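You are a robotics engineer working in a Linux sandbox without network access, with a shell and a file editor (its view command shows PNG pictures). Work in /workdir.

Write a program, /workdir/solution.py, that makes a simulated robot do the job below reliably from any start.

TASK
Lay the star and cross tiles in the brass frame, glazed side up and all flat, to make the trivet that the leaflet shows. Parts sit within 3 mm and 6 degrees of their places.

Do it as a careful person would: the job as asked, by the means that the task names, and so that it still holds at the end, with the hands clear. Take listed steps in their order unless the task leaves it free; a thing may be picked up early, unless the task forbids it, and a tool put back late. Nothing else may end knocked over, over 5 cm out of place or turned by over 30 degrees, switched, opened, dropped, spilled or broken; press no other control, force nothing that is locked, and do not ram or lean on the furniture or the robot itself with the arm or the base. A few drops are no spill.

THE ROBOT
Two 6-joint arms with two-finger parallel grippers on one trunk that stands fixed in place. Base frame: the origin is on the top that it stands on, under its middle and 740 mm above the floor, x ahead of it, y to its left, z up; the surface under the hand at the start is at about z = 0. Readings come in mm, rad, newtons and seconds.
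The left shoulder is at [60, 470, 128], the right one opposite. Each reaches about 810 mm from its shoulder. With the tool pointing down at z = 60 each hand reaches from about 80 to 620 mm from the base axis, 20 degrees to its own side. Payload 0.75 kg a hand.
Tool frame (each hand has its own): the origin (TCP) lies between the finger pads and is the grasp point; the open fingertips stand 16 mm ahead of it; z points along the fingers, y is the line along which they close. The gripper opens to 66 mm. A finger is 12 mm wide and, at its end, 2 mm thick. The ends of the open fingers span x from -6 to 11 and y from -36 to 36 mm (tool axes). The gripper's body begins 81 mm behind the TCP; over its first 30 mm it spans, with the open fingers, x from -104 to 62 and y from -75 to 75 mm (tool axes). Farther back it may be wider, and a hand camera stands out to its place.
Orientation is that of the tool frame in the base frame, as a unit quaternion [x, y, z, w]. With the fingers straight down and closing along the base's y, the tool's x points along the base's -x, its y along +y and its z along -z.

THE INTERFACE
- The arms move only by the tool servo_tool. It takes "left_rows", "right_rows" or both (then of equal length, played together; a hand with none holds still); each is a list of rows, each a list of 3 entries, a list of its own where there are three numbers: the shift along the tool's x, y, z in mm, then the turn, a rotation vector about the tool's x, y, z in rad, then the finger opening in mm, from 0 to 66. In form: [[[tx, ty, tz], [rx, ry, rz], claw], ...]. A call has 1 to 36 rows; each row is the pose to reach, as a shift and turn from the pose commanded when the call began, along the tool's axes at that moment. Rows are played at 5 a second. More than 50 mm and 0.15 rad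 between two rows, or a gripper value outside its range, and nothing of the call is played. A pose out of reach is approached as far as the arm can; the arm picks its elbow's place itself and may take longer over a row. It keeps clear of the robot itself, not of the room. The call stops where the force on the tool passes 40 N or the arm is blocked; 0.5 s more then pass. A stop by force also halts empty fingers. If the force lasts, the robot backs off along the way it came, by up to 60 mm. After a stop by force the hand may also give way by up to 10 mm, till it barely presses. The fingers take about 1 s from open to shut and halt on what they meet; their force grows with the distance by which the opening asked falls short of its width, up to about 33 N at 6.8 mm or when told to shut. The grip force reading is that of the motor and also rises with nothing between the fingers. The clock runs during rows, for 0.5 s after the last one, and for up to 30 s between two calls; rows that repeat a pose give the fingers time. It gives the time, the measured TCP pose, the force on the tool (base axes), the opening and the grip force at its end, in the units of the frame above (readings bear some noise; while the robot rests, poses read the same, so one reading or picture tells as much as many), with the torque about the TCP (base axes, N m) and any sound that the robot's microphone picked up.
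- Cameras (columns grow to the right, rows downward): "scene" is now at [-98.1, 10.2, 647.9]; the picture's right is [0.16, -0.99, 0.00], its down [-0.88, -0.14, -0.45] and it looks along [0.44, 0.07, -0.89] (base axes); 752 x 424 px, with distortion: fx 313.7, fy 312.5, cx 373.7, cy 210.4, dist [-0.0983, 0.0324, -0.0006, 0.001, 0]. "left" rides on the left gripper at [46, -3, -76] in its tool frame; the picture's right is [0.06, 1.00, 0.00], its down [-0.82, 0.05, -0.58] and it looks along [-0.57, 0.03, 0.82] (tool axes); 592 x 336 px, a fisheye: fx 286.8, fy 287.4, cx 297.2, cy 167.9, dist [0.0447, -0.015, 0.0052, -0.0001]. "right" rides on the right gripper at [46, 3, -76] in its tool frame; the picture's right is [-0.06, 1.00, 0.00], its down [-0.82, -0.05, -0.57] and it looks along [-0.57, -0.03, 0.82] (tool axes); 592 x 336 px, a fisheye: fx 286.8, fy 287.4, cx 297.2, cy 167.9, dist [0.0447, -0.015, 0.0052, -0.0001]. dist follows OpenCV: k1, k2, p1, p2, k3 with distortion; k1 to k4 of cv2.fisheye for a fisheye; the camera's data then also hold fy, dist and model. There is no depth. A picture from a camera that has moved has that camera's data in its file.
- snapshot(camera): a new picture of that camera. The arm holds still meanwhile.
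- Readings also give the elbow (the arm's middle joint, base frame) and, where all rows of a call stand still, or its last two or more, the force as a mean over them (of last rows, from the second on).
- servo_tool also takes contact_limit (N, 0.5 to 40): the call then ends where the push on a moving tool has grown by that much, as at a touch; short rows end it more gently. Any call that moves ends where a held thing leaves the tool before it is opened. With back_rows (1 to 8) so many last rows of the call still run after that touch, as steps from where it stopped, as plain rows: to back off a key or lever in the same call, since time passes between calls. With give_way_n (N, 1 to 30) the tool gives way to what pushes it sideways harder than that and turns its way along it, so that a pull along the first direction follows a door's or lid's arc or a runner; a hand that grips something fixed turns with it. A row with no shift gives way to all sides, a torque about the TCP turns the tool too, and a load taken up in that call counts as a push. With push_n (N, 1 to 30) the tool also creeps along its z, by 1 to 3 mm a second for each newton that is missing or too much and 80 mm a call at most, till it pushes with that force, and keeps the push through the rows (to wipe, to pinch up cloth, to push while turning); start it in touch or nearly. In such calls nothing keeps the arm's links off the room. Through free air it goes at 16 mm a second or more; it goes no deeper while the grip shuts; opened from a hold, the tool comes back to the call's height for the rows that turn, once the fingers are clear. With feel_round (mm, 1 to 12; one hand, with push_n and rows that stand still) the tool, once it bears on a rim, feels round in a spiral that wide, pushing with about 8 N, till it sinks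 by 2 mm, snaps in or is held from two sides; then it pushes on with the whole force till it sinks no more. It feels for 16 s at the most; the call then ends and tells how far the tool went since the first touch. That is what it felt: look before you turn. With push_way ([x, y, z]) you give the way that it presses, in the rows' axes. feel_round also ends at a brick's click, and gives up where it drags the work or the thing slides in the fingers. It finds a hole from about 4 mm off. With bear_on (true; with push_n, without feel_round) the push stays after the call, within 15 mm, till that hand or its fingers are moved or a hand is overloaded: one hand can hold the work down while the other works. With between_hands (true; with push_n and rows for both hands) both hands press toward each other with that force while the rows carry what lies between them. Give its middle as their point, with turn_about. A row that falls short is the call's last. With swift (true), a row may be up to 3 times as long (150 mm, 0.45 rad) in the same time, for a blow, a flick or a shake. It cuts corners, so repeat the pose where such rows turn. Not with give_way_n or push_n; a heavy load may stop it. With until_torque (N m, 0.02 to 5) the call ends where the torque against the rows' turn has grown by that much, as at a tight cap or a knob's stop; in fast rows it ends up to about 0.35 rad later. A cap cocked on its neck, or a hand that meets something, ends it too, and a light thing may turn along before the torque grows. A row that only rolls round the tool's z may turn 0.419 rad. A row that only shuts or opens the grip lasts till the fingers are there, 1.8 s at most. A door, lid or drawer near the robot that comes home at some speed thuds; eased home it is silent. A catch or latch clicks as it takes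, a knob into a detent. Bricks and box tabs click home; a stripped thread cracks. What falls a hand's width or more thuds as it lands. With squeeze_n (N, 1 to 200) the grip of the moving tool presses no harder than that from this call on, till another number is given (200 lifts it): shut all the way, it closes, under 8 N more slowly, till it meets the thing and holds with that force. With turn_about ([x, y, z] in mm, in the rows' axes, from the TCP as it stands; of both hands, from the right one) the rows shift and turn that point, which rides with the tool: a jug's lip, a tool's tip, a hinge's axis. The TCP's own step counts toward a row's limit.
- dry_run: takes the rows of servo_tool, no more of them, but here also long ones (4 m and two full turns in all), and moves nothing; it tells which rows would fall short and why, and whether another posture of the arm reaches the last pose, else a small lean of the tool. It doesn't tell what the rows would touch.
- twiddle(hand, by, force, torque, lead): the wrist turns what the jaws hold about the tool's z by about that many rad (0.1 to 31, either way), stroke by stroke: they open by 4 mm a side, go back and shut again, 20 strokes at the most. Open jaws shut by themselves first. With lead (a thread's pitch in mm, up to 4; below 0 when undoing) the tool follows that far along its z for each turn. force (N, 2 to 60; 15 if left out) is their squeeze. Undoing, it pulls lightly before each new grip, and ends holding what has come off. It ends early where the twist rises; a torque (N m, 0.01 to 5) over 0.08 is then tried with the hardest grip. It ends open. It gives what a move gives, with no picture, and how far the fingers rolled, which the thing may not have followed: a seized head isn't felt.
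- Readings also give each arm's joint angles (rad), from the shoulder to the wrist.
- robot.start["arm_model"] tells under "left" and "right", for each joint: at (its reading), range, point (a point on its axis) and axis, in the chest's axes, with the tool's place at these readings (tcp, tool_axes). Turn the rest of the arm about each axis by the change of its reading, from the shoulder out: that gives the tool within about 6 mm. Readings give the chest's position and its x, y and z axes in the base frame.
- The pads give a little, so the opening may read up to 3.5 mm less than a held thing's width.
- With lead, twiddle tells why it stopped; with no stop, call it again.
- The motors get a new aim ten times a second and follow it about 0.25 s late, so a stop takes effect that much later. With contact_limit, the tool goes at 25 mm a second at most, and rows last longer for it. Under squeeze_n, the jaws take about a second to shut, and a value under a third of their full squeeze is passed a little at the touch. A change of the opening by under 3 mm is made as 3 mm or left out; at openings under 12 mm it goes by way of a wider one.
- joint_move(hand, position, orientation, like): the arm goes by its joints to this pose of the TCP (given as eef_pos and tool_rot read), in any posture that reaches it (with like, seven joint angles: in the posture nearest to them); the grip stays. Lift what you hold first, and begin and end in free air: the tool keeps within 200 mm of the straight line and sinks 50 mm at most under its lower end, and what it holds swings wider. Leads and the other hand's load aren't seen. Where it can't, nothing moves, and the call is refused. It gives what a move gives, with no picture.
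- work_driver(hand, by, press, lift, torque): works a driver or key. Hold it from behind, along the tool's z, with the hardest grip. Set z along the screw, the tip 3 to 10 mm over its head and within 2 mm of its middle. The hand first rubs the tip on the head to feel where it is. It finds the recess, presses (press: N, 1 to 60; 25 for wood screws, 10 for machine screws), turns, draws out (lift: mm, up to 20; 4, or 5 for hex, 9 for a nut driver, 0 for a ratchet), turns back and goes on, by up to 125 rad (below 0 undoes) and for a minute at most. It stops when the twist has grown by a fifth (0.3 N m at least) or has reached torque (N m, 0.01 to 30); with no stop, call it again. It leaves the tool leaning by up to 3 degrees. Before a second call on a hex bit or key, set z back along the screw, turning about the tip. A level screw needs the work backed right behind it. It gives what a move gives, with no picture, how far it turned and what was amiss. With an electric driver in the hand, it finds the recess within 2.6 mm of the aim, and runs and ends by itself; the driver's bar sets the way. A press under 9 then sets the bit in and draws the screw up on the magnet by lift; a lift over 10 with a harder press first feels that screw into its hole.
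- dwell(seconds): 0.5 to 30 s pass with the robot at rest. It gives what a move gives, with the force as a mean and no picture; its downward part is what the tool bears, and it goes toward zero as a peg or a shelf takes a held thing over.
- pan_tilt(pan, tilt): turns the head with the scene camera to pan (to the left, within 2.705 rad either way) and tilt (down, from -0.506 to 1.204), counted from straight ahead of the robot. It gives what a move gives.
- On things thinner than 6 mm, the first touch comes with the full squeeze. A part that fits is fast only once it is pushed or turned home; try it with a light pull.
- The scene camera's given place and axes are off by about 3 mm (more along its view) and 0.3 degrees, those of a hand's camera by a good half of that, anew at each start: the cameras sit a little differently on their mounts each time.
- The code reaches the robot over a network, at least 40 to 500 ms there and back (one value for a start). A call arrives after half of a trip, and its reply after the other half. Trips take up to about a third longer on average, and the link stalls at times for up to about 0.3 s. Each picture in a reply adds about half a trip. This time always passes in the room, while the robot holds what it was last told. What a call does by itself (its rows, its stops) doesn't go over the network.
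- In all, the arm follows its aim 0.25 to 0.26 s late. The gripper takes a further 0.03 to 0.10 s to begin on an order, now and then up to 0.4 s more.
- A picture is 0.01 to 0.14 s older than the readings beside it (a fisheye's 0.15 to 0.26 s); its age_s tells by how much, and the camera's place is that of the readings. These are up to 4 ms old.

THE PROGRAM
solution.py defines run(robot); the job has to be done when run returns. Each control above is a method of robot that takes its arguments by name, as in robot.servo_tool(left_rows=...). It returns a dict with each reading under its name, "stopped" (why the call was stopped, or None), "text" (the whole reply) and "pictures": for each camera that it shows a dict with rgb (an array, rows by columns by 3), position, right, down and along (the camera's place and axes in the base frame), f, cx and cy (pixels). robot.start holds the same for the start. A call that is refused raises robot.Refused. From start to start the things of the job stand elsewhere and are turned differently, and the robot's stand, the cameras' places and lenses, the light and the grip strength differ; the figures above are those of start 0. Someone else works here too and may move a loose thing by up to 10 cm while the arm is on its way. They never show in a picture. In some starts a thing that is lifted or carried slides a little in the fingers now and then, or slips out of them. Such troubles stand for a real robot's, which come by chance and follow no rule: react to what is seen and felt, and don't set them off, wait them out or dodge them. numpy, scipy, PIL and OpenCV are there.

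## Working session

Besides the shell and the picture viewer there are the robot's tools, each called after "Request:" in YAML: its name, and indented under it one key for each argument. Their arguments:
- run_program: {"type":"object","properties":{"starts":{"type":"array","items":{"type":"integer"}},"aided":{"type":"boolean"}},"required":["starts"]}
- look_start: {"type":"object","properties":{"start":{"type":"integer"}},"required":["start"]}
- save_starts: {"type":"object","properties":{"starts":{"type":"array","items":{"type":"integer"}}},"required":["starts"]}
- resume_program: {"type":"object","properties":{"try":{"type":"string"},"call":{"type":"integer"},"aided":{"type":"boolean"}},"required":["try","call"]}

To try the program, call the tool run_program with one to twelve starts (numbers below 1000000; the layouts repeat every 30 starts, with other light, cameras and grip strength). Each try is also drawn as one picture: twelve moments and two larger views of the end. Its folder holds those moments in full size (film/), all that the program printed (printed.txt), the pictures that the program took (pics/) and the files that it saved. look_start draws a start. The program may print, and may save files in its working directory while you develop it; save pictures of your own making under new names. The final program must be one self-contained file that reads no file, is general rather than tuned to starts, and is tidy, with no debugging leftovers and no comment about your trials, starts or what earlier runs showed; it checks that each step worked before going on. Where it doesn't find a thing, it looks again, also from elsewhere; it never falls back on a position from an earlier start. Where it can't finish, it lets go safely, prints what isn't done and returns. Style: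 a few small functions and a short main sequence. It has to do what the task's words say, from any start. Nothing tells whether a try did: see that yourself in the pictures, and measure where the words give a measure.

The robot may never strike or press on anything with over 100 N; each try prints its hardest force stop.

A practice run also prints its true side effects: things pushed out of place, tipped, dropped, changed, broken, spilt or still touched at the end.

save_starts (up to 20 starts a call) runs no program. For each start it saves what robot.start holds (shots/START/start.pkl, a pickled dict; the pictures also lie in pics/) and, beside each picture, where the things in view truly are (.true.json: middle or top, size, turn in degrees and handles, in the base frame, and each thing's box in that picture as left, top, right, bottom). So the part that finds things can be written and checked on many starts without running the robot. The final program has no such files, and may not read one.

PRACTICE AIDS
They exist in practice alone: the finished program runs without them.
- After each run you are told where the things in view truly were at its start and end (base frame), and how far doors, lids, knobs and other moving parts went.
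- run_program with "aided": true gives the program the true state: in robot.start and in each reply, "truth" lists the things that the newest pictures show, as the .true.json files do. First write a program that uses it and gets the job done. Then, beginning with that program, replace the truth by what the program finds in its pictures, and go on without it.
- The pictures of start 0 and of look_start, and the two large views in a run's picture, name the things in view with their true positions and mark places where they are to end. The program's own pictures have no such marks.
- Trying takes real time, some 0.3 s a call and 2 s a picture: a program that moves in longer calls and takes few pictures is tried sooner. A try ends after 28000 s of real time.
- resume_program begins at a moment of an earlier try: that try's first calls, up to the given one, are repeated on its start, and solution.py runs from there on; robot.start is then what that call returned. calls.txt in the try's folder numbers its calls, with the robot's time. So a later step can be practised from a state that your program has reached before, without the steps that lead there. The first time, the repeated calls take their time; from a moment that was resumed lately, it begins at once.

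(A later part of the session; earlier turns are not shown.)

Request:
run_program:
  starts: [12,27,42,57,31,33,37,43,45,48,52,59]
  aided: true

```text
start 12: the program crashed; ended at 714 s after 186 calls; force stops 0; side effects: none; picture: runs/028_start12/film.png
truly, at the start (base frame, mm): brass trivet frame middle [537.0, -32.0, 10.0], turned -83.0 degrees; black corner tile middle [465.0, -413.0, 16.0], turned -159.0 degrees; teal edge tile middle [441.0, -326.0, 16.0], turned 120.0 degrees; blue star tile middle [612.0, -419.0, 16.0], turned -164.0 degrees; black corner tile middle [419.0, 147.0, 7.0], turned 145.0 degrees; teal edge tile middle [630.0, 246.0, 16.0], turned -122.0 degrees; white star tile middle [608.0, -303.0, 16.0], turned 96.0 degrees; black corner tile middle [523.0, -252.0, 16.0], turned 140.0 degrees; teal edge tile middle [437.0, -167.0, 12.0], turned -84.0 degrees; blue star tile middle [678.0, 120.0, 13.0], turned 14.0 degrees; black corner tile middle [586.0, 118.0, 16.0], turned -102.0 degrees; teal edge tile middle [435.0, 380.0, 11.0], turned 13.0 degrees; white star tile middle [616.0, 386.0, 14.0], turned 27.0 degrees; yellow cross tile middle [609.0, -206.0, 16.0], turned 99.0 degrees; trivet leaflet middle [270.0, -35.0, 133.0], turned 91.0 degrees; brown felt board middle [556.0, -302.0, 5.0], turned 89.0 degrees
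truly, at the end (base frame, mm): brass trivet frame middle [478.0, -24.0, 10.0], turned -90.0 degrees; black corner tile middle [465.0, -413.0, 16.0], turned -159.0 degrees; teal edge tile middle [441.0, -326.0, 16.0], turned 120.0 degrees; blue star tile middle [612.0, -419.0, 16.0], turned -164.0 degrees; black corner tile middle [419.0, 147.0, 7.0], turned 145.0 degrees; teal edge tile middle [630.0, 246.0, 16.0], turned -122.0 degrees; white star tile middle [608.0, -303.0, 16.0], turned 96.0 degrees; black corner tile middle [523.0, -252.0, 16.0], turned 140.0 degrees; teal edge tile middle [437.0, -167.0, 12.0], turned -84.0 degrees; blue star tile middle [678.0, 120.0, 13.0], turned 14.0 degrees; black corner tile middle [586.0, 118.0, 16.0], turned -102.0 degrees; teal edge tile middle [435.0, 380.0, 11.0], turned 13.0 degrees; white star tile middle [616.0, 386.0, 14.0], turned 27.0 degrees; yellow cross tile middle [609.0, -206.0, 16.0], turned 99.0 degrees; brown felt board middle [556.0, -302.0, 5.0], turned 89.0 degrees; trivet leaflet middle [270.0, -35.0, 133.0], turned 91.0 degrees
Traceback (most recent call last):
  File "solution.py", line 1781, in run
    _run(Spy(robot))
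    ~~~~^^^^^^^^^^^^
  File "solution.py", line 1696, in run
    if job.arms[0].time > PATIENCE or not job.step():
                                          ~~~~~~~~^^
  File "solution.py", line 1673, in step
    self.lay_next()
    ~~~~~~~~~~~~~^^
  File "solution.py", line 1633, in lay_next
    self.take(grip)
    ~~~~~~~~~^^^^^^
  File "solution.py", line 1735, in new
    t = time.process_time(); r = old(*a, **k)
                                 ~~~^^^^^^^^^
  File "solution.py", line 1423, in take
    self.lower(arm, sight, 2, unit(Z - closing[2] * closing) if abs(closing[2]) > 0.1 else Z)
    ~~~~~~~~~~^^^^^^^^^^^^^^^^^^^^^^^^^^^^^^^^^^^^^^^^^^^^^^^^^^^^^^^^^^^^^^^^^^^^^^^^^^^^^^^
  File "solution.py", line 1394, in lower
    target = Target(arm, sight, up)
  File "solution.py", line 1164, in __init__
    self.goal, self.clear = sight(13)
                            ~~~~~^^^^
  File "solution.py", line 1414, in sight
    self.see_piece(arm, piece, span)
    ~~~~~~~~~~~~~~^^^^^^^^^^^^^^^^^^
  File "solution.py", line 1305, in see_piece
    view, starts = arm.look(), [piece.pose] + [piece.levelled()] * (8 < tilt(piece.pose) < 50)
                                              ~~~~~~~~~~~~~~~~~~~^~~~~~~~~~~~~~~~~~~~~~~~~~~~~
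TypeError: can't multiply sequence by non-int of type 'numpy.bool'

start 27: the program crashed; ended at 271 s after 72 calls; force stops 0; side effects: none; picture: runs/028_start27/film.png
truly, at the start (base frame, mm): brass trivet frame middle [645.0, -21.0, 10.0], turned -19.0 degrees; black corner tile middle [446.0, -232.0, 13.0], turned -8.0 degrees; teal edge tile middle [506.0, -306.0, 16.0], turned 159.0 degrees; blue star tile middle [644.0, -444.0, 16.0], turned -92.0 degrees; black corner tile middle [543.0, 179.0, 16.0], turned -98.0 degrees; teal edge tile middle [423.0, 264.0, 16.0], turned -75.0 degrees; white star tile middle [433.0, -411.0, 16.0], turned -131.0 degrees; black corner tile middle [429.0, -303.0, 0.0], turned 80.0 degrees; teal edge tile middle [495.0, -165.0, 16.0], turned 65.0 degrees; blue star tile middle [633.0, 138.0, 16.0], turned 155.0 degrees; black corner tile middle [416.0, 188.0, 16.0], turned -119.0 degrees; teal edge tile middle [619.0, 239.0, 16.0], turned 154.0 degrees; white star tile middle [607.0, 332.0, 16.0], turned 111.0 degrees; yellow cross tile middle [674.0, -342.0, 13.0], turned -73.0 degrees; trivet leaflet middle [268.0, 20.0, 133.0], turned 91.0 degrees; brown felt board middle [553.0, -306.0, 5.0], turned 82.0 degrees
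truly, at the end (base frame, mm): brass trivet frame middle [645.0, -21.0, 10.0], turned -19.0 degrees; black corner tile middle [446.0, -232.0, 13.0], turned -8.0 degrees; teal edge tile middle [506.0, -306.0, 16.0], turned 159.0 degrees; blue star tile middle [644.0, -444.0, 16.0], turned -92.0 degrees; black corner tile middle [543.0, 179.0, 16.0], turned -98.0 degrees; teal edge tile middle [423.0, 264.0, 16.0], turned -75.0 degrees; white star tile middle [433.0, -411.0, 16.0], turned -131.0 degrees; black corner tile middle [429.0, -303.0, 0.0], turned 80.0 degrees; teal edge tile middle [495.0, -165.0, 16.0], turned 65.0 degrees; blue star tile middle [633.0, 138.0, 16.0], turned 155.0 degrees; black corner tile middle [416.0, 188.0, 16.0], turned -119.0 degrees; teal edge tile middle [619.0, 239.0, 16.0], turned 154.0 degrees; white star tile middle [607.0, 332.0, 16.0], turned 111.0 degrees; yellow cross tile middle [674.0, -342.0, 13.0], turned -73.0 degrees; red felt board middle [555.0, 235.0, 5.0], turned 90.0 degrees; trivet leaflet middle [268.0, 20.0, 133.0], turned 91.0 degrees
Traceback (most recent call last):
  File "solution.py", line 1781, in run
    _run(Spy(robot))
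    ~~~~^^^^^^^^^^^^
  File "solution.py", line 1696, in run
    if job.arms[0].time > PATIENCE or not job.step():
                                          ~~~~~~~~^^
  File "solution.py", line 1671, in step
    self.rehandle(askew[0])
    ~~~~~~~~~~~~~^^^^^^^^^^
  File "solution.py", line 1520, in rehandle
    if not any(self.put_aside(self.grips(self.arms, other), placers if other is piece else ()) for other in near):
           ~~~^^^^^^^^^^^^^^^^^^^^^^^^^^^^^^^^^^^^^^^^^^^^^^^^^^^^^^^^^^^^^^^^^^^^^^^^^^^^^^^^^^^^^^^^^^^^^^^^^^^
  File "solution.py", line 1520, in <genexpr>
    if not any(self.put_aside(self.grips(self.arms, other), placers if other is piece else ()) for other in near):
               ~~~~~~~~~~~~~~^^^^^^^^^^^^^^^^^^^^^^^^^^^^^^^^^^^^^^^^^^^^^^^^^^^^^^^^^^^^^^^^^
  File "solution.py", line 1508, in put_aside
    self.take(grip)
    ~~~~~~~~~^^^^^^
  File "solution.py", line 1735, in new
    t = time.process_time(); r = old(*a, **k)
                                 ~~~^^^^^^^^^
  File "solution.py", line 1423, in take
    self.lower(arm, sight, 2, unit(Z - closing[2] * closing) if abs(closing[2]) > 0.1 else Z)
    ~~~~~~~~~~^^^^^^^^^^^^^^^^^^^^^^^^^^^^^^^^^^^^^^^^^^^^^^^^^^^^^^^^^^^^^^^^^^^^^^^^^^^^^^^
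  File "solution.py", line 1394, in lower
    target = Target(arm, sight, up)
  File "solution.py", line 1164, in __init__
    self.goal, self.clear = sight(13)
                            ~~~~~^^^^
  File "solution.py", line 1414, in sight
    self.see_piece(arm, piece, span)
    ~~~~~~~~~~~~~~^^^^^^^^^^^^^^^^^^
  File "solution.py", line 1305, in see_piece
    view, starts = arm.look(), [piece.pose] + [piece.levelled()] * (8 < tilt(piece.pose) < 50)
                                              ~~~~~~~~~~~~~~~~~~~^~~~~~~~~~~~~~~~~~~~~~~~~~~~~
TypeError: can't multiply sequence by non-int of type 'numpy.bool'

start 42: the program crashed; ended at 256 s after 63 calls; force stops 0; side effects: none; picture: runs/028_start42/film.png
truly, at the start (base frame, mm): brass trivet frame middle [537.0, -32.0, 10.0], turned -83.0 degrees; black corner tile middle [465.0, -413.0, 16.0], turned -159.0 degrees; teal edge tile middle [441.0, -326.0, 16.0], turned 120.0 degrees; blue star tile middle [612.0, -419.0, 16.0], turned -164.0 degrees; black corner tile middle [419.0, 147.0, 7.0], turned 145.0 degrees; teal edge tile middle [630.0, 246.0, 16.0], turned -122.0 degrees; white star tile middle [608.0, -303.0, 16.0], turned 96.0 degrees; black corner tile middle [523.0, -252.0, 16.0], turned 140.0 degrees; teal edge tile middle [437.0, -167.0, 12.0], turned -84.0 degrees; blue star tile middle [678.0, 120.0, 13.0], turned 14.0 degrees; black corner tile middle [586.0, 118.0, 16.0], turned -102.0 degrees; teal edge tile middle [435.0, 380.0, 11.0], turned 13.0 degrees; white star tile middle [616.0, 386.0, 14.0], turned 27.0 degrees; yellow cross tile middle [609.0, -206.0, 16.0], turned 99.0 degrees; trivet leaflet middle [270.0, -35.0, 133.0], turned 91.0 degrees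; red felt board middle [555.0, 235.0, 5.0], turned 90.0 degrees
truly, at the end (base frame, mm): brass trivet frame middle [537.0, -32.0, 10.0], turned -83.0 degrees; black corner tile middle [465.0, -413.0, 16.0], turned -159.0 degrees; teal edge tile middle [441.0, -326.0, 16.0], turned 120.0 degrees; blue star tile middle [612.0, -419.0, 16.0], turned -164.0 degrees; black corner tile middle [419.0, 147.0, 7.0], turned 145.0 degrees; teal edge tile middle [630.0, 246.0, 16.0], turned -122.0 degrees; white star tile middle [608.0, -303.0, 16.0], turned 96.0 degrees; black corner tile middle [523.0, -252.0, 16.0], turned 140.0 degrees; teal edge tile middle [437.0, -167.0, 12.0], turned -84.0 degrees; blue star tile middle [678.0, 120.0, 13.0], turned 14.0 degrees; black corner tile middle [586.0, 118.0, 16.0], turned -102.0 degrees; teal edge tile middle [435.0, 380.0, 11.0], turned 13.0 degrees; white star tile middle [616.0, 386.0, 14.0], turned 27.0 degrees; yellow cross tile middle [609.0, -206.0, 16.0], turned 99.0 degrees; brown felt board middle [556.0, -302.0, 5.0], turned 89.0 degrees; trivet leaflet middle [270.0, -35.0, 133.0], turned 91.0 degrees
Traceback (most recent call last):
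  File "solution.py", line 1781, in run
    _run(Spy(robot))
    ~~~~^^^^^^^^^^^^
  File "solution.py", line 1696, in run
    if job.arms[0].time > PATIENCE or not job.step():
                                          ~~~~~~~~^^
  File "solution.py", line 1673, in step
    self.lay_next()
    ~~~~~~~~~~~~~^^
  File "solution.py", line 1633, in lay_next
    self.take(grip)
    ~~~~~~~~~^^^^^^
  File "solution.py", line 1735, in new
    t = time.process_time(); r = old(*a, **k)
                                 ~~~^^^^^^^^^
  File "solution.py", line 1423, in take
    self.lower(arm, sight, 2, unit(Z - closing[2] * closing) if abs(closing[2]) > 0.1 else Z)
    ~~~~~~~~~~^^^^^^^^^^^^^^^^^^^^^^^^^^^^^^^^^^^^^^^^^^^^^^^^^^^^^^^^^^^^^^^^^^^^^^^^^^^^^^^
  File "solution.py", line 1394, in lower
    target = Target(arm, sight, up)
  File "solution.py", line 1164, in __init__
    self.goal, self.clear = sight(13)
                            ~~~~~^^^^
  File "solution.py", line 1414, in sight
    self.see_piece(arm, piece, span)
    ~~~~~~~~~~~~~~^^^^^^^^^^^^^^^^^^
  File "solution.py", line 1305, in see_piece
    view, starts = arm.look(), [piece.pose] + [piece.levelled()] * (8 < tilt(piece.pose) < 50)
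                                              ~~~~~~~~~~~~~~~~~~~^~~~~~~~~~~~~~~~~~~~~~~~~~~~~
TypeError: can't multiply sequence by non-int of type 'numpy.bool'

start 57: the program crashed; ended at 291 s after 79 calls; force stops 0; side effects: none; picture: runs/028_start57/film.png
truly, at the start (base frame, mm): brass trivet frame middle [645.0, -21.0, 10.0], turned -19.0 degrees; black corner tile middle [446.0, -232.0, 13.0], turned -8.0 degrees; teal edge tile middle [506.0, -306.0, 16.0], turned 159.0 degrees; black corner tile middle [543.0, 179.0, 16.0], turned -98.0 degrees; teal edge tile middle [423.0, 264.0, 16.0], turned -75.0 degrees; white star tile middle [433.0, -411.0, 16.0], turned -131.0 degrees; black corner tile middle [429.0, -303.0, 0.0], turned 80.0 degrees; teal edge tile middle [495.0, -165.0, 16.0], turned 65.0 degrees; blue star tile middle [633.0, 138.0, 16.0], turned 155.0 degrees; black corner tile middle [416.0, 188.0, 16.0], turned -119.0 degrees; teal edge tile middle [619.0, 239.0, 16.0], turned 154.0 degrees; white star tile middle [607.0, 332.0, 16.0], turned 111.0 degrees; yellow cross tile middle [674.0, -342.0, 13.0], turned -73.0 degrees; trivet leaflet middle [268.0, 20.0, 133.0], turned 91.0 degrees; red felt board middle [555.0, 235.0, 5.0], turned 90.0 degrees; brown felt board middle [553.0, -306.0, 5.0], turned 82.0 degrees
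truly, at the end (base frame, mm): brass trivet frame middle [645.0, -21.0, 10.0], turned -19.0 degrees; black corner tile middle [446.0, -232.0, 13.0], turned -8.0 degrees; teal edge tile middle [506.0, -306.0, 16.0], turned 159.0 degrees; blue star tile middle [644.0, -444.0, 16.0], turned -92.0 degrees; black corner tile middle [543.0, 179.0, 16.0], turned -98.0 degrees; teal edge tile middle [423.0, 264.0, 16.0], turned -75.0 degrees; white star tile middle [433.0, -411.0, 16.0], turned -131.0 degrees; black corner tile middle [429.0, -303.0, 0.0], turned 80.0 degrees; teal edge tile middle [495.0, -165.0, 16.0], turned 65.0 degrees; blue star tile middle [633.0, 138.0, 16.0], turned 155.0 degrees; black corner tile middle [416.0, 188.0, 16.0], turned -119.0 degrees; teal edge tile middle [619.0, 239.0, 16.0], turned 154.0 degrees; white star tile middle [607.0, 332.0, 16.0], turned 111.0 degrees; yellow cross tile middle [674.0, -342.0, 13.0], turned -73.0 degrees; red felt board middle [555.0, 235.0, 5.0], turned 90.0 degrees; trivet leaflet middle [268.0, 20.0, 133.0], turned 91.0 degrees
Traceback (most recent call last):
  File "solution.py", line 1781, in run
    _run(Spy(robot))
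    ~~~~^^^^^^^^^^^^
  File "solution.py", line 1696, in run
    if job.arms[0].time > PATIENCE or not job.step():
                                          ~~~~~~~~^^
  File "solution.py", line 1671, in step
    self.rehandle(askew[0])
    ~~~~~~~~~~~~~^^^^^^^^^^
  File "solution.py", line 1520, in rehandle
    if not any(self.put_aside(self.grips(self.arms, other), placers if other is piece else ()) for other in near):
           ~~~^^^^^^^^^^^^^^^^^^^^^^^^^^^^^^^^^^^^^^^^^^^^^^^^^^^^^^^^^^^^^^^^^^^^^^^^^^^^^^^^^^^^^^^^^^^^^^^^^^^
  File "solution.py", line 1520, in <genexpr>
    if not any(self.put_aside(self.grips(self.arms, other), placers if other is piece else ()) for other in near):
               ~~~~~~~~~~~~~~^^^^^^^^^^^^^^^^^^^^^^^^^^^^^^^^^^^^^^^^^^^^^^^^^^^^^^^^^^^^^^^^^
  File "solution.py", line 1508, in put_aside
    self.take(grip)
    ~~~~~~~~~^^^^^^
  File "solution.py", line 1735, in new
    t = time.process_time(); r = old(*a, **k)
                                 ~~~^^^^^^^^^
  File "solution.py", line 1423, in take
    self.lower(arm, sight, 2, unit(Z - closing[2] * closing) if abs(closing[2]) > 0.1 else Z)
    ~~~~~~~~~~^^^^^^^^^^^^^^^^^^^^^^^^^^^^^^^^^^^^^^^^^^^^^^^^^^^^^^^^^^^^^^^^^^^^^^^^^^^^^^^
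  File "solution.py", line 1394, in lower
    target = Target(arm, sight, up)
  File "solution.py", line 1164, in __init__
    self.goal, self.clear = sight(13)
                            ~~~~~^^^^
  File "solution.py", line 1414, in sight
    self.see_piece(arm, piece, span)
    ~~~~~~~~~~~~~~^^^^^^^^^^^^^^^^^^
  File "solution.py", line 1305, in see_piece
    view, starts = arm.look(), [piece.pose] + [piece.levelled()] * (8 < tilt(piece.pose) < 50)
                                              ~~~~~~~~~~~~~~~~~~~^~~~~~~~~~~~~~~~~~~~~~~~~~~~~
TypeError: can't multiply sequence by non-int of type 'numpy.bool'

start 31: the program crashed; ended at 228 s after 64 calls; force stops 0; side effects: none; picture: runs/028_start31/film.png
truly, at the start (base frame, mm): brass trivet frame middle [245.0, -26.0, 10.0], turned -7.0 degrees; black corner tile middle [374.0, 362.0, 16.0], turned -96.0 degrees; teal edge tile middle [168.0, 330.0, 16.0], turned 113.0 degrees; blue star tile middle [278.0, 365.0, 16.0], turned 56.0 degrees; black corner tile middle [258.0, -396.0, 16.0], turned -122.0 degrees; teal edge tile middle [406.0, -261.0, 16.0], turned -101.0 degrees; white star tile middle [215.0, 249.0, 16.0], turned -79.0 degrees; black corner tile middle [387.0, 253.0, 13.0], turned 82.0 degrees; teal edge tile middle [312.0, 221.0, 16.0], turned 22.0 degrees; blue star tile middle [172.0, -179.0, 13.0], turned 120.0 degrees; black corner tile middle [332.0, -395.0, 16.0], turned -47.0 degrees; teal edge tile middle [429.0, -427.0, 16.0], turned 94.0 degrees; white star tile middle [243.0, -281.0, 16.0], turned 10.0 degrees; yellow cross tile middle [206.0, 132.0, 16.0], turned -94.0 degrees; brown felt board middle [267.0, 252.0, 5.0], turned -86.0 degrees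; trivet leaflet middle [555.0, 21.0, 133.0], turned -94.0 degrees
truly, at the end (base frame, mm): brass trivet frame middle [245.0, -26.0, 10.0], turned -7.0 degrees; black corner tile middle [374.0, 362.0, 16.0], turned -96.0 degrees; teal edge tile middle [168.0, 330.0, 16.0], turned 113.0 degrees; blue star tile middle [278.0, 365.0, 16.0], turned 56.0 degrees; black corner tile middle [258.0, -396.0, 16.0], turned -122.0 degrees; teal edge tile middle [406.0, -261.0, 16.0], turned -101.0 degrees; white star tile middle [215.0, 249.0, 16.0], turned -79.0 degrees; black corner tile middle [387.0, 253.0, 13.0], turned 82.0 degrees; teal edge tile middle [312.0, 221.0, 16.0], turned 22.0 degrees; blue star tile middle [172.0, -179.0, 13.0], turned 120.0 degrees; black corner tile middle [332.0, -395.0, 16.0], turned -47.0 degrees; teal edge tile middle [429.0, -427.0, 16.0], turned 94.0 degrees; white star tile middle [243.0, -281.0, 16.0], turned 10.0 degrees; yellow cross tile middle [206.0, 132.0, 16.0], turned -94.0 degrees; red felt board middle [295.0, -285.0, 5.0], turned -90.0 degrees; brown felt board middle [267.0, 252.0, 5.0], turned -86.0 degrees
Traceback (most recent call last):
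  File "solution.py", line 1781, in run
    _run(Spy(robot))
    ~~~~^^^^^^^^^^^^
  File "solution.py", line 1696, in run
    if job.arms[0].time > PATIENCE or not job.step():
                                          ~~~~~~~~^^
  File "solution.py", line 1671, in step
    self.rehandle(askew[0])
    ~~~~~~~~~~~~~^^^^^^^^^^
  File "solution.py", line 1520, in rehandle
    if not any(self.put_aside(self.grips(self.arms, other), placers if other is piece else ()) for other in near):
           ~~~^^^^^^^^^^^^^^^^^^^^^^^^^^^^^^^^^^^^^^^^^^^^^^^^^^^^^^^^^^^^^^^^^^^^^^^^^^^^^^^^^^^^^^^^^^^^^^^^^^^
  File "solution.py", line 1520, in <genexpr>
    if not any(self.put_aside(self.grips(self.arms, other), placers if other is piece else ()) for other in near):
               ~~~~~~~~~~~~~~^^^^^^^^^^^^^^^^^^^^^^^^^^^^^^^^^^^^^^^^^^^^^^^^^^^^^^^^^^^^^^^^^
  File "solution.py", line 1508, in put_aside
    self.take(grip)
    ~~~~~~~~~^^^^^^
  File "solution.py", line 1735, in new
    t = time.process_time(); r = old(*a, **k)
                                 ~~~^^^^^^^^^
  File "solution.py", line 1423, in take
    self.lower(arm, sight, 2, unit(Z - closing[2] * closing) if abs(closing[2]) > 0.1 else Z)
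    ~~~~~~~~~~^^^^^^^^^^^^^^^^^^^^^^^^^^^^^^^^^^^^^^^^^^^^^^^^^^^^^^^^^^^^^^^^^^^^^^^^^^^^^^^
  File "solution.py", line 1394, in lower
    target = Target(arm, sight, up)
  File "solution.py", line 1164, in __init__
    self.goal, self.clear = sight(13)
                            ~~~~~^^^^
  File "solution.py", line 1414, in sight
    self.see_piece(arm, piece, span)
    ~~~~~~~~~~~~~~^^^^^^^^^^^^^^^^^^
  File "solution.py", line 1305, in see_piece
    view, starts = arm.look(), [piece.pose] + [piece.levelled()] * (8 < tilt(piece.pose) < 50)
                                              ~~~~~~~~~~~~~~~~~~~^~~~~~~~~~~~~~~~~~~~~~~~~~~~~
TypeError: can't multiply sequence by non-int of type 'numpy.bool'

start 33: the program crashed; ended at 224 s after 58 calls; force stops 0; side effects: none; picture: runs/028_start33/film.png
truly, at the start (base frame, mm): brass trivet frame middle [280.0, -29.0, 10.0], turned 8.0 degrees; black corner tile middle [408.0, 247.0, 16.0], turned 8.0 degrees; teal edge tile middle [352.0, 293.0, 16.0], turned 3.0 degrees; blue star tile middle [240.0, 398.0, 14.0], turned -51.0 degrees; black corner tile middle [340.0, -398.0, 16.0], turned 71.0 degrees; teal edge tile middle [293.0, -164.0, 16.0], turned -29.0 degrees; white star tile middle [192.0, 269.0, 16.0], turned 21.0 degrees; black corner tile middle [228.0, 158.0, 16.0], turned -140.0 degrees; teal edge tile middle [418.0, 401.0, 7.0], turned 48.0 degrees; blue star tile middle [275.0, -284.0, 16.0], turned 167.0 degrees; black corner tile middle [371.0, -268.0, 16.0], turned -18.0 degrees; teal edge tile middle [175.0, -179.0, 16.0], turned -102.0 degrees; white star tile middle [237.0, -422.0, 16.0], turned -145.0 degrees; yellow cross tile middle [340.0, 129.0, 16.0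], turned -131.0 degrees; brown felt board middle [299.0, 250.0, 5.0], turned -87.0 degrees; trivet leaflet middle [562.0, 92.0, 133.0], turned -87.0 degrees
truly, at the end (base frame, mm): brass trivet frame middle [280.0, -29.0, 10.0], turned 8.0 degrees; black corner tile middle [408.0, 247.0, 16.0], turned 8.0 degrees; teal edge tile middle [352.0, 293.0, 16.0], turned 3.0 degrees; blue star tile middle [240.0, 398.0, 14.0], turned -51.0 degrees; teal edge tile middle [293.0, -164.0, 16.0], turned -29.0 degrees; white star tile middle [192.0, 269.0, 16.0], turned 21.0 degrees; black corner tile middle [228.0, 158.0, 16.0], turned -140.0 degrees; teal edge tile middle [418.0, 401.0, 7.0], turned 48.0 degrees; blue star tile middle [275.0, -284.0, 16.0], turned 167.0 degrees; black corner tile middle [371.0, -268.0, 16.0], turned -18.0 degrees; teal edge tile middle [175.0, -179.0, 16.0], turned -102.0 degrees; white star tile middle [237.0, -422.0, 16.0], turned -145.0 degrees; yellow cross tile middle [340.0, 129.0, 16.0], turned -131.0 degrees; red felt board middle [309.0, -286.0, 5.0], turned -88.0 degrees; brown felt board middle [299.0, 250.0, 5.0], turned -87.0 degrees; brass weight of 500 g middle [200.0, 750.0, 39.0], turned 90.0 degrees
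Traceback (most recent call last):
  File "solution.py", line 1781, in run
    _run(Spy(robot))
    ~~~~^^^^^^^^^^^^
  File "solution.py", line 1696, in run
    if job.arms[0].time > PATIENCE or not job.step():
                                          ~~~~~~~~^^
  File "solution.py", line 1671, in step
    self.rehandle(askew[0])
    ~~~~~~~~~~~~~^^^^^^^^^^
  File "solution.py", line 1520, in rehandle
    if not any(self.put_aside(self.grips(self.arms, other), placers if other is piece else ()) for other in near):
           ~~~^^^^^^^^^^^^^^^^^^^^^^^^^^^^^^^^^^^^^^^^^^^^^^^^^^^^^^^^^^^^^^^^^^^^^^^^^^^^^^^^^^^^^^^^^^^^^^^^^^^
  File "solution.py", line 1520, in <genexpr>
    if not any(self.put_aside(self.grips(self.arms, other), placers if other is piece else ()) for other in near):
               ~~~~~~~~~~~~~~^^^^^^^^^^^^^^^^^^^^^^^^^^^^^^^^^^^^^^^^^^^^^^^^^^^^^^^^^^^^^^^^^
  File "solution.py", line 1508, in put_aside
    self.take(grip)
    ~~~~~~~~~^^^^^^
  File "solution.py", line 1735, in new
    t = time.process_time(); r = old(*a, **k)
                                 ~~~^^^^^^^^^
  File "solution.py", line 1423, in take
    self.lower(arm, sight, 2, unit(Z - closing[2] * closing) if abs(closing[2]) > 0.1 else Z)
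    ~~~~~~~~~~^^^^^^^^^^^^^^^^^^^^^^^^^^^^^^^^^^^^^^^^^^^^^^^^^^^^^^^^^^^^^^^^^^^^^^^^^^^^^^^
  File "solution.py", line 1394, in lower
    target = Target(arm, sight, up)
  File "solution.py", line 1164, in __init__
    self.goal, self.clear = sight(13)
                            ~~~~~^^^^
  File "solution.py", line 1414, in sight
    self.see_piece(arm, piece, span)
    ~~~~~~~~~~~~~~^^^^^^^^^^^^^^^^^^
  File "solution.py", line 1305, in see_piece
    view, starts = arm.look(), [piece.pose] + [piece.levelled()] * (8 < tilt(piece.pose) < 50)
                                              ~~~~~~~~~~~~~~~~~~~^~~~~~~~~~~~~~~~~~~~~~~~~~~~~
TypeError: can't multiply sequence by non-int of type 'numpy.bool'

start 37: the program crashed; ended at 194 s after 59 calls; force stops 0; side effects: none; picture: runs/028_start37/film.png
truly, at the start (base frame, mm): brass trivet frame middle [247.0, -11.0, 10.0], turned -88.0 degrees; black corner tile middle [423.0, 222.0, 16.0], turned 90.0 degrees; teal edge tile middle [422.0, 359.0, 10.0], turned -7.0 degrees; blue star tile middle [243.0, 342.0, 16.0], turned -90.0 degrees; black corner tile middle [221.0, -173.0, 16.0], turned 166.0 degrees; teal edge tile middle [407.0, -279.0, 15.0], turned 174.0 degrees; white star tile middle [328.0, 309.0, 16.0], turned 10.0 degrees; black corner tile middle [429.0, 282.0, 16.0], turned -116.0 degrees; teal edge tile middle [296.0, 125.0, 16.0], turned 148.0 degrees; blue star tile middle [182.0, -248.0, 16.0], turned 174.0 degrees; black corner tile middle [263.0, -130.0, 16.0], turned -151.0 degrees; teal edge tile middle [341.0, -413.0, 16.0], turned -87.0 degrees; white star tile middle [263.0, -393.0, 16.0], turned -118.0 degrees; yellow cross tile middle [194.0, 133.0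, 16.0], turned 67.0 degrees; brown felt board middle [295.0, 245.0, 5.0], turned -90.0 degrees; red felt board middle [290.0, -278.0, 5.0], turned -86.0 degrees
truly, at the end (base frame, mm): brass trivet frame middle [247.0, -11.0, 10.0], turned -88.0 degrees; black corner tile middle [423.0, 222.0, 16.0], turned 90.0 degrees; teal edge tile middle [422.0, 359.0, 10.0], turned -7.0 degrees; blue star tile middle [243.0, 342.0, 16.0], turned -90.0 degrees; black corner tile middle [221.0, -173.0, 16.0], turned 166.0 degrees; teal edge tile middle [407.0, -279.0, 15.0], turned 174.0 degrees; white star tile middle [328.0, 309.0, 16.0], turned 10.0 degrees; black corner tile middle [429.0, 282.0, 16.0], turned -116.0 degrees; teal edge tile middle [296.0, 125.0, 16.0], turned 148.0 degrees; blue star tile middle [182.0, -248.0, 16.0], turned 174.0 degrees; black corner tile middle [263.0, -130.0, 16.0], turned -151.0 degrees; teal edge tile middle [341.0, -413.0, 16.0], turned -87.0 degrees; white star tile middle [263.0, -393.0, 16.0], turned -118.0 degrees; yellow cross tile middle [194.0, 133.0, 16.0], turned 67.0 degrees; red felt board middle [290.0, -278.0, 5.0], turned -86.0 degrees; trivet leaflet middle [562.0, -6.0, 133.0], turned -90.0 degrees
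Traceback (most recent call last):
  File "solution.py", line 1781, in run
    _run(Spy(robot))
    ~~~~^^^^^^^^^^^^
  File "solution.py", line 1696, in run
    if job.arms[0].time > PATIENCE or not job.step():
                                          ~~~~~~~~^^
  File "solution.py", line 1671, in step
    self.rehandle(askew[0])
    ~~~~~~~~~~~~~^^^^^^^^^^
  File "solution.py", line 1520, in rehandle
    if not any(self.put_aside(self.grips(self.arms, other), placers if other is piece else ()) for other in near):
           ~~~^^^^^^^^^^^^^^^^^^^^^^^^^^^^^^^^^^^^^^^^^^^^^^^^^^^^^^^^^^^^^^^^^^^^^^^^^^^^^^^^^^^^^^^^^^^^^^^^^^^
  File "solution.py", line 1520, in <genexpr>
    if not any(self.put_aside(self.grips(self.arms, other), placers if other is piece else ()) for other in near):
               ~~~~~~~~~~~~~~^^^^^^^^^^^^^^^^^^^^^^^^^^^^^^^^^^^^^^^^^^^^^^^^^^^^^^^^^^^^^^^^^
  File "solution.py", line 1508, in put_aside
    self.take(grip)
    ~~~~~~~~~^^^^^^
  File "solution.py", line 1735, in new
    t = time.process_time(); r = old(*a, **k)
                                 ~~~^^^^^^^^^
  File "solution.py", line 1423, in take
    self.lower(arm, sight, 2, unit(Z - closing[2] * closing) if abs(closing[2]) > 0.1 else Z)
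    ~~~~~~~~~~^^^^^^^^^^^^^^^^^^^^^^^^^^^^^^^^^^^^^^^^^^^^^^^^^^^^^^^^^^^^^^^^^^^^^^^^^^^^^^^
  File "solution.py", line 1394, in lower
    target = Target(arm, sight, up)
  File "solution.py", line 1164, in __init__
    self.goal, self.clear = sight(13)
                            ~~~~~^^^^
  File "solution.py", line 1414, in sight
    self.see_piece(arm, piece, span)
    ~~~~~~~~~~~~~~^^^^^^^^^^^^^^^^^^
  File "solution.py", line 1305, in see_piece
    view, starts = arm.look(), [piece.pose] + [piece.levelled()] * (8 < tilt(piece.pose) < 50)
                                              ~~~~~~~~~~~~~~~~~~~^~~~~~~~~~~~~~~~~~~~~~~~~~~~~
TypeError: can't multiply sequence by non-int of type 'numpy.bool'

start 43: the program crashed; ended at 195 s after 56 calls; force stops 0; side effects: none; picture: runs/028_start43/film.png
truly, at the start (base frame, mm): brass trivet frame middle [265.0, -28.0, 10.0], turned -97.0 degrees; black corner tile middle [403.0, 405.0, 16.0], turned 137.0 degrees; teal edge tile middle [326.0, 282.0, 16.0], turned 179.0 degrees; blue star tile middle [235.0, 381.0, 16.0], turned 72.0 degrees; black corner tile middle [403.0, -202.0, 16.0], turned 169.0 degrees; teal edge tile middle [407.0, -367.0, 11.0], turned -86.0 degrees; white star tile middle [318.0, 123.0, 16.0], turned 47.0 degrees; black corner tile middle [309.0, 348.0, 16.0], turned -100.0 degrees; teal edge tile middle [416.0, 216.0, 12.0], turned -85.0 degrees; blue star tile middle [173.0, -244.0, 16.0], turned -158.0 degrees; black corner tile middle [299.0, -239.0, 16.0], turned 150.0 degrees; teal edge tile middle [240.0, -326.0, 16.0], turned -175.0 degrees; white star tile middle [224.0, -441.0, 13.0], turned -158.0 degrees; yellow cross tile middle [208.0, 138.0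, 16.0], turned 27.0 degrees; red felt board middle [278.0, -282.0, 5.0], turned -87.0 degrees; brown felt board middle [295.0, 245.0, 5.0], turned -90.0 degrees
truly, at the end (base frame, mm): brass trivet frame middle [265.0, -28.0, 10.0], turned -97.0 degrees; black corner tile middle [403.0, 405.0, 16.0], turned 137.0 degrees; teal edge tile middle [326.0, 282.0, 16.0], turned 179.0 degrees; blue star tile middle [235.0, 381.0, 16.0], turned 72.0 degrees; black corner tile middle [403.0, -202.0, 16.0], turned 169.0 degrees; teal edge tile middle [407.0, -367.0, 11.0], turned -86.0 degrees; white star tile middle [318.0, 123.0, 16.0], turned 47.0 degrees; black corner tile middle [309.0, 348.0, 16.0], turned -100.0 degrees; teal edge tile middle [416.0, 216.0, 12.0], turned -85.0 degrees; blue star tile middle [173.0, -244.0, 16.0], turned -158.0 degrees; black corner tile middle [299.0, -239.0, 16.0], turned 150.0 degrees; teal edge tile middle [240.0, -326.0, 16.0], turned -175.0 degrees; white star tile middle [224.0, -441.0, 13.0], turned -158.0 degrees; yellow cross tile middle [208.0, 138.0, 16.0], turned 27.0 degrees; trivet leaflet middle [564.0, -88.0, 133.0], turned -87.0 degrees; red felt board middle [278.0, -282.0, 5.0], turned -87.0 degrees
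Traceback (most recent call last):
  File "solution.py", line 1781, in run
    _run(Spy(robot))
    ~~~~^^^^^^^^^^^^
  File "solution.py", line 1696, in run
    if job.arms[0].time > PATIENCE or not job.step():
                                          ~~~~~~~~^^
  File "solution.py", line 1671, in step
    self.rehandle(askew[0])
    ~~~~~~~~~~~~~^^^^^^^^^^
  File "solution.py", line 1520, in rehandle
    if not any(self.put_aside(self.grips(self.arms, other), placers if other is piece else ()) for other in near):
           ~~~^^^^^^^^^^^^^^^^^^^^^^^^^^^^^^^^^^^^^^^^^^^^^^^^^^^^^^^^^^^^^^^^^^^^^^^^^^^^^^^^^^^^^^^^^^^^^^^^^^^
  File "solution.py", line 1520, in <genexpr>
    if not any(self.put_aside(self.grips(self.arms, other), placers if other is piece else ()) for other in near):
               ~~~~~~~~~~~~~~^^^^^^^^^^^^^^^^^^^^^^^^^^^^^^^^^^^^^^^^^^^^^^^^^^^^^^^^^^^^^^^^^
  File "solution.py", line 1508, in put_aside
    self.take(grip)
    ~~~~~~~~~^^^^^^
  File "solution.py", line 1735, in new
    t = time.process_time(); r = old(*a, **k)
                                 ~~~^^^^^^^^^
  File "solution.py", line 1423, in take
    self.lower(arm, sight, 2, unit(Z - closing[2] * closing) if abs(closing[2]) > 0.1 else Z)
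    ~~~~~~~~~~^^^^^^^^^^^^^^^^^^^^^^^^^^^^^^^^^^^^^^^^^^^^^^^^^^^^^^^^^^^^^^^^^^^^^^^^^^^^^^^
  File "solution.py", line 1394, in lower
    target = Target(arm, sight, up)
  File "solution.py", line 1164, in __init__
    self.goal, self.clear = sight(13)
                            ~~~~~^^^^
  File "solution.py", line 1414, in sight
    self.see_piece(arm, piece, span)
    ~~~~~~~~~~~~~~^^^^^^^^^^^^^^^^^^
  File "solution.py", line 1305, in see_piece
    view, starts = arm.look(), [piece.pose] + [piece.levelled()] * (8 < tilt(piece.pose) < 50)
                                              ~~~~~~~~~~~~~~~~~~~^~~~~~~~~~~~~~~~~~~~~~~~~~~~~
TypeError: can't multiply sequence by non-int of type 'numpy.bool'

start 45: the program crashed; ended at 207 s after 57 calls; force stops 0; side effects: none; picture: runs/028_start45/film.png
truly, at the start (base frame, mm): brass trivet frame middle [219.0, -7.0, 10.0], turned -99.0 degrees; black corner tile middle [159.0, 235.0, 16.0], turned -111.0 degrees; teal edge tile middle [274.0, 162.0, 16.0], turned -52.0 degrees; blue star tile middle [224.0, 391.0, 16.0], turned 30.0 degrees; black corner tile middle [340.0, -122.0, 16.0], turned -77.0 degrees; teal edge tile middle [421.0, -299.0, 10.0], turned -149.0 degrees; white star tile middle [265.0, 295.0, 16.0], turned 57.0 degrees; black corner tile middle [355.0, 310.0, 16.0], turned 60.0 degrees; teal edge tile middle [384.0, 181.0, 16.0], turned -27.0 degrees; blue star tile middle [186.0, -257.0, 16.0], turned 162.0 degrees; black corner tile middle [357.0, -445.0, 0.0], turned -169.0 degrees; teal edge tile middle [371.0, -219.0, 16.0], turned -70.0 degrees; white star tile middle [258.0, -158.0, 16.0], turned 171.0 degrees; yellow cross tile middle [181.0, 164.0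, 14.0], turned 98.0 degrees; trivet leaflet middle [587.0, -54.0, 133.0], turned -90.0 degrees; brown felt board middle [287.0, 269.0, 5.0], turned -83.0 degrees
truly, at the end (base frame, mm): brass trivet frame middle [219.0, -7.0, 10.0], turned -99.0 degrees; black corner tile middle [159.0, 235.0, 16.0], turned -111.0 degrees; teal edge tile middle [274.0, 162.0, 16.0], turned -52.0 degrees; blue star tile middle [224.0, 391.0, 16.0], turned 30.0 degrees; black corner tile middle [340.0, -122.0, 16.0], turned -77.0 degrees; teal edge tile middle [421.0, -299.0, 10.0], turned -149.0 degrees; white star tile middle [265.0, 295.0, 16.0], turned 57.0 degrees; black corner tile middle [355.0, 310.0, 16.0], turned 60.0 degrees; teal edge tile middle [384.0, 181.0, 16.0], turned -27.0 degrees; blue star tile middle [186.0, -257.0, 16.0], turned 162.0 degrees; black corner tile middle [357.0, -445.0, 0.0], turned -169.0 degrees; teal edge tile middle [371.0, -219.0, 16.0], turned -70.0 degrees; white star tile middle [258.0, -158.0, 16.0], turned 171.0 degrees; yellow cross tile middle [181.0, 164.0, 14.0], turned 98.0 degrees; brown felt board middle [287.0, 269.0, 5.0], turned -83.0 degrees; red felt board middle [292.0, -288.0, 5.0], turned -87.0 degrees
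Traceback (most recent call last):
  File "solution.py", line 1781, in run
    _run(Spy(robot))
    ~~~~^^^^^^^^^^^^
  File "solution.py", line 1696, in run
    if job.arms[0].time > PATIENCE or not job.step():
                                          ~~~~~~~~^^
  File "solution.py", line 1671, in step
    self.rehandle(askew[0])
    ~~~~~~~~~~~~~^^^^^^^^^^
  File "solution.py", line 1520, in rehandle
    if not any(self.put_aside(self.grips(self.arms, other), placers if other is piece else ()) for other in near):
           ~~~^^^^^^^^^^^^^^^^^^^^^^^^^^^^^^^^^^^^^^^^^^^^^^^^^^^^^^^^^^^^^^^^^^^^^^^^^^^^^^^^^^^^^^^^^^^^^^^^^^^
  File "solution.py", line 1520, in <genexpr>
    if not any(self.put_aside(self.grips(self.arms, other), placers if other is piece else ()) for other in near):
               ~~~~~~~~~~~~~~^^^^^^^^^^^^^^^^^^^^^^^^^^^^^^^^^^^^^^^^^^^^^^^^^^^^^^^^^^^^^^^^^
  File "solution.py", line 1508, in put_aside
    self.take(grip)
    ~~~~~~~~~^^^^^^
  File "solution.py", line 1735, in new
    t = time.process_time(); r = old(*a, **k)
                                 ~~~^^^^^^^^^
  File "solution.py", line 1423, in take
    self.lower(arm, sight, 2, unit(Z - closing[2] * closing) if abs(closing[2]) > 0.1 else Z)
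    ~~~~~~~~~~^^^^^^^^^^^^^^^^^^^^^^^^^^^^^^^^^^^^^^^^^^^^^^^^^^^^^^^^^^^^^^^^^^^^^^^^^^^^^^^
  File "solution.py", line 1394, in lower
    target = Target(arm, sight, up)
  File "solution.py", line 1164, in __init__
    self.goal, self.clear = sight(13)
                            ~~~~~^^^^
  File "solution.py", line 1414, in sight
    self.see_piece(arm, piece, span)
    ~~~~~~~~~~~~~~^^^^^^^^^^^^^^^^^^
  File "solution.py", line 1305, in see_piece
    view, starts = arm.look(), [piece.pose] + [piece.levelled()] * (8 < tilt(piece.pose) < 50)
                                              ~~~~~~~~~~~~~~~~~~~^~~~~~~~~~~~~~~~~~~~~~~~~~~~~
TypeError: can't multiply sequence by non-int of type 'numpy.bool'

start 48: the program crashed; ended at 260 s after 68 calls; force stops 0; side effects: none; picture: runs/028_start48/film.png
truly, at the start (base frame, mm): brass trivet frame middle [207.0, -37.0, 10.0], turned 4.0 degrees; black corner tile middle [334.0, 396.0, 16.0], turned -39.0 degrees; teal edge tile middle [427.0, 271.0, 16.0], turned 102.0 degrees; blue star tile middle [249.0, 367.0, 16.0], turned -92.0 degrees; black corner tile middle [301.0, -186.0, 16.0], turned -109.0 degrees; teal edge tile middle [339.0, -299.0, 16.0], turned 97.0 degrees; white star tile middle [245.0, 271.0, 16.0], turned -85.0 degrees; black corner tile middle [340.0, 105.0, 16.0], turned 2.0 degrees; teal edge tile middle [389.0, 169.0, 16.0], turned 91.0 degrees; blue star tile middle [255.0, -338.0, 16.0], turned -135.0 degrees; black corner tile middle [407.0, -316.0, 16.0], turned -32.0 degrees; teal edge tile middle [311.0, -445.0, 10.0], turned 107.0 degrees; white star tile middle [196.0, -185.0, 16.0], turned -63.0 degrees; yellow cross tile middle [222.0, 164.0,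 16.0], turned -124.0 degrees; brown felt board middle [297.0, 269.0, 5.0], turned -92.0 degrees; trivet leaflet middle [560.0, 9.0, 133.0], turned -85.0 degrees
truly, at the end (base frame, mm): brass trivet frame middle [207.0, -37.0, 10.0], turned 4.0 degrees; black corner tile middle [334.0, 396.0, 16.0], turned -39.0 degrees; teal edge tile middle [427.0, 271.0, 16.0], turned 102.0 degrees; blue star tile middle [249.0, 367.0, 16.0], turned -92.0 degrees; black corner tile middle [261.0, -245.0, 16.0], turned -108.0 degrees; teal edge tile middle [339.0, -299.0, 16.0], turned 97.0 degrees; white star tile middle [245.0, 271.0, 16.0], turned -85.0 degrees; black corner tile middle [340.0, 105.0, 16.0], turned 2.0 degrees; teal edge tile middle [389.0, 169.0, 16.0], turned 91.0 degrees; blue star tile middle [255.0, -338.0, 16.0], turned -135.0 degrees; black corner tile middle [407.0, -316.0, 16.0], turned -32.0 degrees; teal edge tile middle [311.0, -445.0, 10.0], turned 107.0 degrees; white star tile middle [196.0, -185.0, 16.0], turned -63.0 degrees; yellow cross tile middle [222.0, 164.0, 16.0], turned -124.0 degrees; brown felt board middle [297.0, 269.0, 5.0], turned -92.0 degrees; trivet leaflet middle [560.0, 9.0, 133.0], turned -85.0 degrees
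Traceback (most recent call last):
  File "solution.py", line 1781, in run
    _run(Spy(robot))
    ~~~~^^^^^^^^^^^^
  File "solution.py", line 1696, in run
    if job.arms[0].time > PATIENCE or not job.step():
                                          ~~~~~~~~^^
  File "solution.py", line 1671, in step
    self.rehandle(askew[0])
    ~~~~~~~~~~~~~^^^^^^^^^^
  File "solution.py", line 1520, in rehandle
    if not any(self.put_aside(self.grips(self.arms, other), placers if other is piece else ()) for other in near):
           ~~~^^^^^^^^^^^^^^^^^^^^^^^^^^^^^^^^^^^^^^^^^^^^^^^^^^^^^^^^^^^^^^^^^^^^^^^^^^^^^^^^^^^^^^^^^^^^^^^^^^^
  File "solution.py", line 1520, in <genexpr>
    if not any(self.put_aside(self.grips(self.arms, other), placers if other is piece else ()) for other in near):
               ~~~~~~~~~~~~~~^^^^^^^^^^^^^^^^^^^^^^^^^^^^^^^^^^^^^^^^^^^^^^^^^^^^^^^^^^^^^^^^^
  File "solution.py", line 1508, in put_aside
    self.take(grip)
    ~~~~~~~~~^^^^^^
  File "solution.py", line 1735, in new
    t = time.process_time(); r = old(*a, **k)
                                 ~~~^^^^^^^^^
  File "solution.py", line 1423, in take
    self.lower(arm, sight, 2, unit(Z - closing[2] * closing) if abs(closing[2]) > 0.1 else Z)
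    ~~~~~~~~~~^^^^^^^^^^^^^^^^^^^^^^^^^^^^^^^^^^^^^^^^^^^^^^^^^^^^^^^^^^^^^^^^^^^^^^^^^^^^^^^
  File "solution.py", line 1394, in lower
    target = Target(arm, sight, up)
  File "solution.py", line 1164, in __init__
    self.goal, self.clear = sight(13)
                            ~~~~~^^^^
  File "solution.py", line 1414, in sight
    self.see_piece(arm, piece, span)
    ~~~~~~~~~~~~~~^^^^^^^^^^^^^^^^^^
  File "solution.py", line 1305, in see_piece
    view, starts = arm.look(), [piece.pose] + [piece.levelled()] * (8 < tilt(piece.pose) < 50)
                                              ~~~~~~~~~~~~~~~~~~~^~~~~~~~~~~~~~~~~~~~~~~~~~~~~
TypeError: can't multiply sequence by non-int of type 'numpy.bool'

start 52: the program crashed; ended at 188 s after 55 calls; force stops 0; side effects: none; picture: runs/028_start52/film.png
truly, at the start (base frame, mm): brass trivet frame middle [240.0, 1.0, 10.0], turned -86.0 degrees; black corner tile middle [428.0, 137.0, 7.0], turned -21.0 degrees; teal edge tile middle [311.0, 182.0, 16.0], turned -55.0 degrees; blue star tile middle [172.0, 349.0, 16.0], turned -107.0 degrees; black corner tile middle [375.0, -139.0, 16.0], turned 39.0 degrees; teal edge tile middle [280.0, -183.0, 16.0], turned -6.0 degrees; white star tile middle [198.0, 192.0, 16.0], turned 152.0 degrees; black corner tile middle [358.0, 65.0, 7.0], turned -4.0 degrees; teal edge tile middle [405.0, 290.0, 9.0], turned -98.0 degrees; blue star tile middle [225.0, -295.0, 16.0], turned -20.0 degrees; black corner tile middle [364.0, -206.0, 16.0], turned 96.0 degrees; teal edge tile middle [396.0, -313.0, 16.0], turned -70.0 degrees; white star tile middle [180.0, -162.0, 15.0], turned -137.0 degrees; yellow cross tile middle [309.0, 322.0, 16.0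], turned 177.0 degrees; brown felt board middle [276.0, 251.0, 5.0], turned -90.0 degrees; trivet leaflet middle [556.0, -116.0, 133.0], turned -89.0 degrees
truly, at the end (base frame, mm): brass trivet frame middle [240.0, 1.0, 10.0], turned -86.0 degrees; black corner tile middle [428.0, 137.0, 7.0], turned -21.0 degrees; teal edge tile middle [311.0, 182.0, 16.0], turned -55.0 degrees; blue star tile middle [172.0, 349.0, 16.0], turned -107.0 degrees; black corner tile middle [375.0, -139.0, 16.0], turned 39.0 degrees; teal edge tile middle [280.0, -183.0, 16.0], turned -6.0 degrees; white star tile middle [198.0, 192.0, 16.0], turned 152.0 degrees; black corner tile middle [358.0, 65.0, 7.0], turned -4.0 degrees; teal edge tile middle [405.0, 290.0, 9.0], turned -98.0 degrees; blue star tile middle [225.0, -295.0, 16.0], turned -20.0 degrees; black corner tile middle [364.0, -206.0, 16.0], turned 96.0 degrees; teal edge tile middle [396.0, -313.0, 16.0], turned -70.0 degrees; white star tile middle [180.0, -162.0, 15.0], turned -137.0 degrees; yellow cross tile middle [309.0, 322.0, 16.0], turned 177.0 degrees; brown felt board middle [276.0, 251.0, 5.0], turned -90.0 degrees; trivet leaflet middle [556.0, -116.0, 133.0], turned -89.0 degrees
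Traceback (most recent call last):
  File "solution.py", line 1781, in run
    _run(Spy(robot))
    ~~~~^^^^^^^^^^^^
  File "solution.py", line 1696, in run
    if job.arms[0].time > PATIENCE or not job.step():
                                          ~~~~~~~~^^
  File "solution.py", line 1671, in step
    self.rehandle(askew[0])
    ~~~~~~~~~~~~~^^^^^^^^^^
  File "solution.py", line 1520, in rehandle
    if not any(self.put_aside(self.grips(self.arms, other), placers if other is piece else ()) for other in near):
           ~~~^^^^^^^^^^^^^^^^^^^^^^^^^^^^^^^^^^^^^^^^^^^^^^^^^^^^^^^^^^^^^^^^^^^^^^^^^^^^^^^^^^^^^^^^^^^^^^^^^^^
  File "solution.py", line 1520, in <genexpr>
    if not any(self.put_aside(self.grips(self.arms, other), placers if other is piece else ()) for other in near):
               ~~~~~~~~~~~~~~^^^^^^^^^^^^^^^^^^^^^^^^^^^^^^^^^^^^^^^^^^^^^^^^^^^^^^^^^^^^^^^^^
  File "solution.py", line 1508, in put_aside
    self.take(grip)
    ~~~~~~~~~^^^^^^
  File "solution.py", line 1735, in new
    t = time.process_time(); r = old(*a, **k)
                                 ~~~^^^^^^^^^
  File "solution.py", line 1423, in take
    self.lower(arm, sight, 2, unit(Z - closing[2] * closing) if abs(closing[2]) > 0.1 else Z)
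    ~~~~~~~~~~^^^^^^^^^^^^^^^^^^^^^^^^^^^^^^^^^^^^^^^^^^^^^^^^^^^^^^^^^^^^^^^^^^^^^^^^^^^^^^^
  File "solution.py", line 1394, in lower
    target = Target(arm, sight, up)
  File "solution.py", line 1164, in __init__
    self.goal, self.clear = sight(13)
                            ~~~~~^^^^
  File "solution.py", line 1414, in sight
    self.see_piece(arm, piece, span)
    ~~~~~~~~~~~~~~^^^^^^^^^^^^^^^^^^
  File "solution.py", line 1305, in see_piece
    view, starts = arm.look(), [piece.pose] + [piece.levelled()] * (8 < tilt(piece.pose) < 50)
                                              ~~~~~~~~~~~~~~~~~~~^~~~~~~~~~~~~~~~~~~~~~~~~~~~~
TypeError: can't multiply sequence by non-int of type 'numpy.bool'

start 59: the program crashed; ended at 189 s after 55 calls; force stops 0; side effects: none; picture: runs/028_start59/film.png
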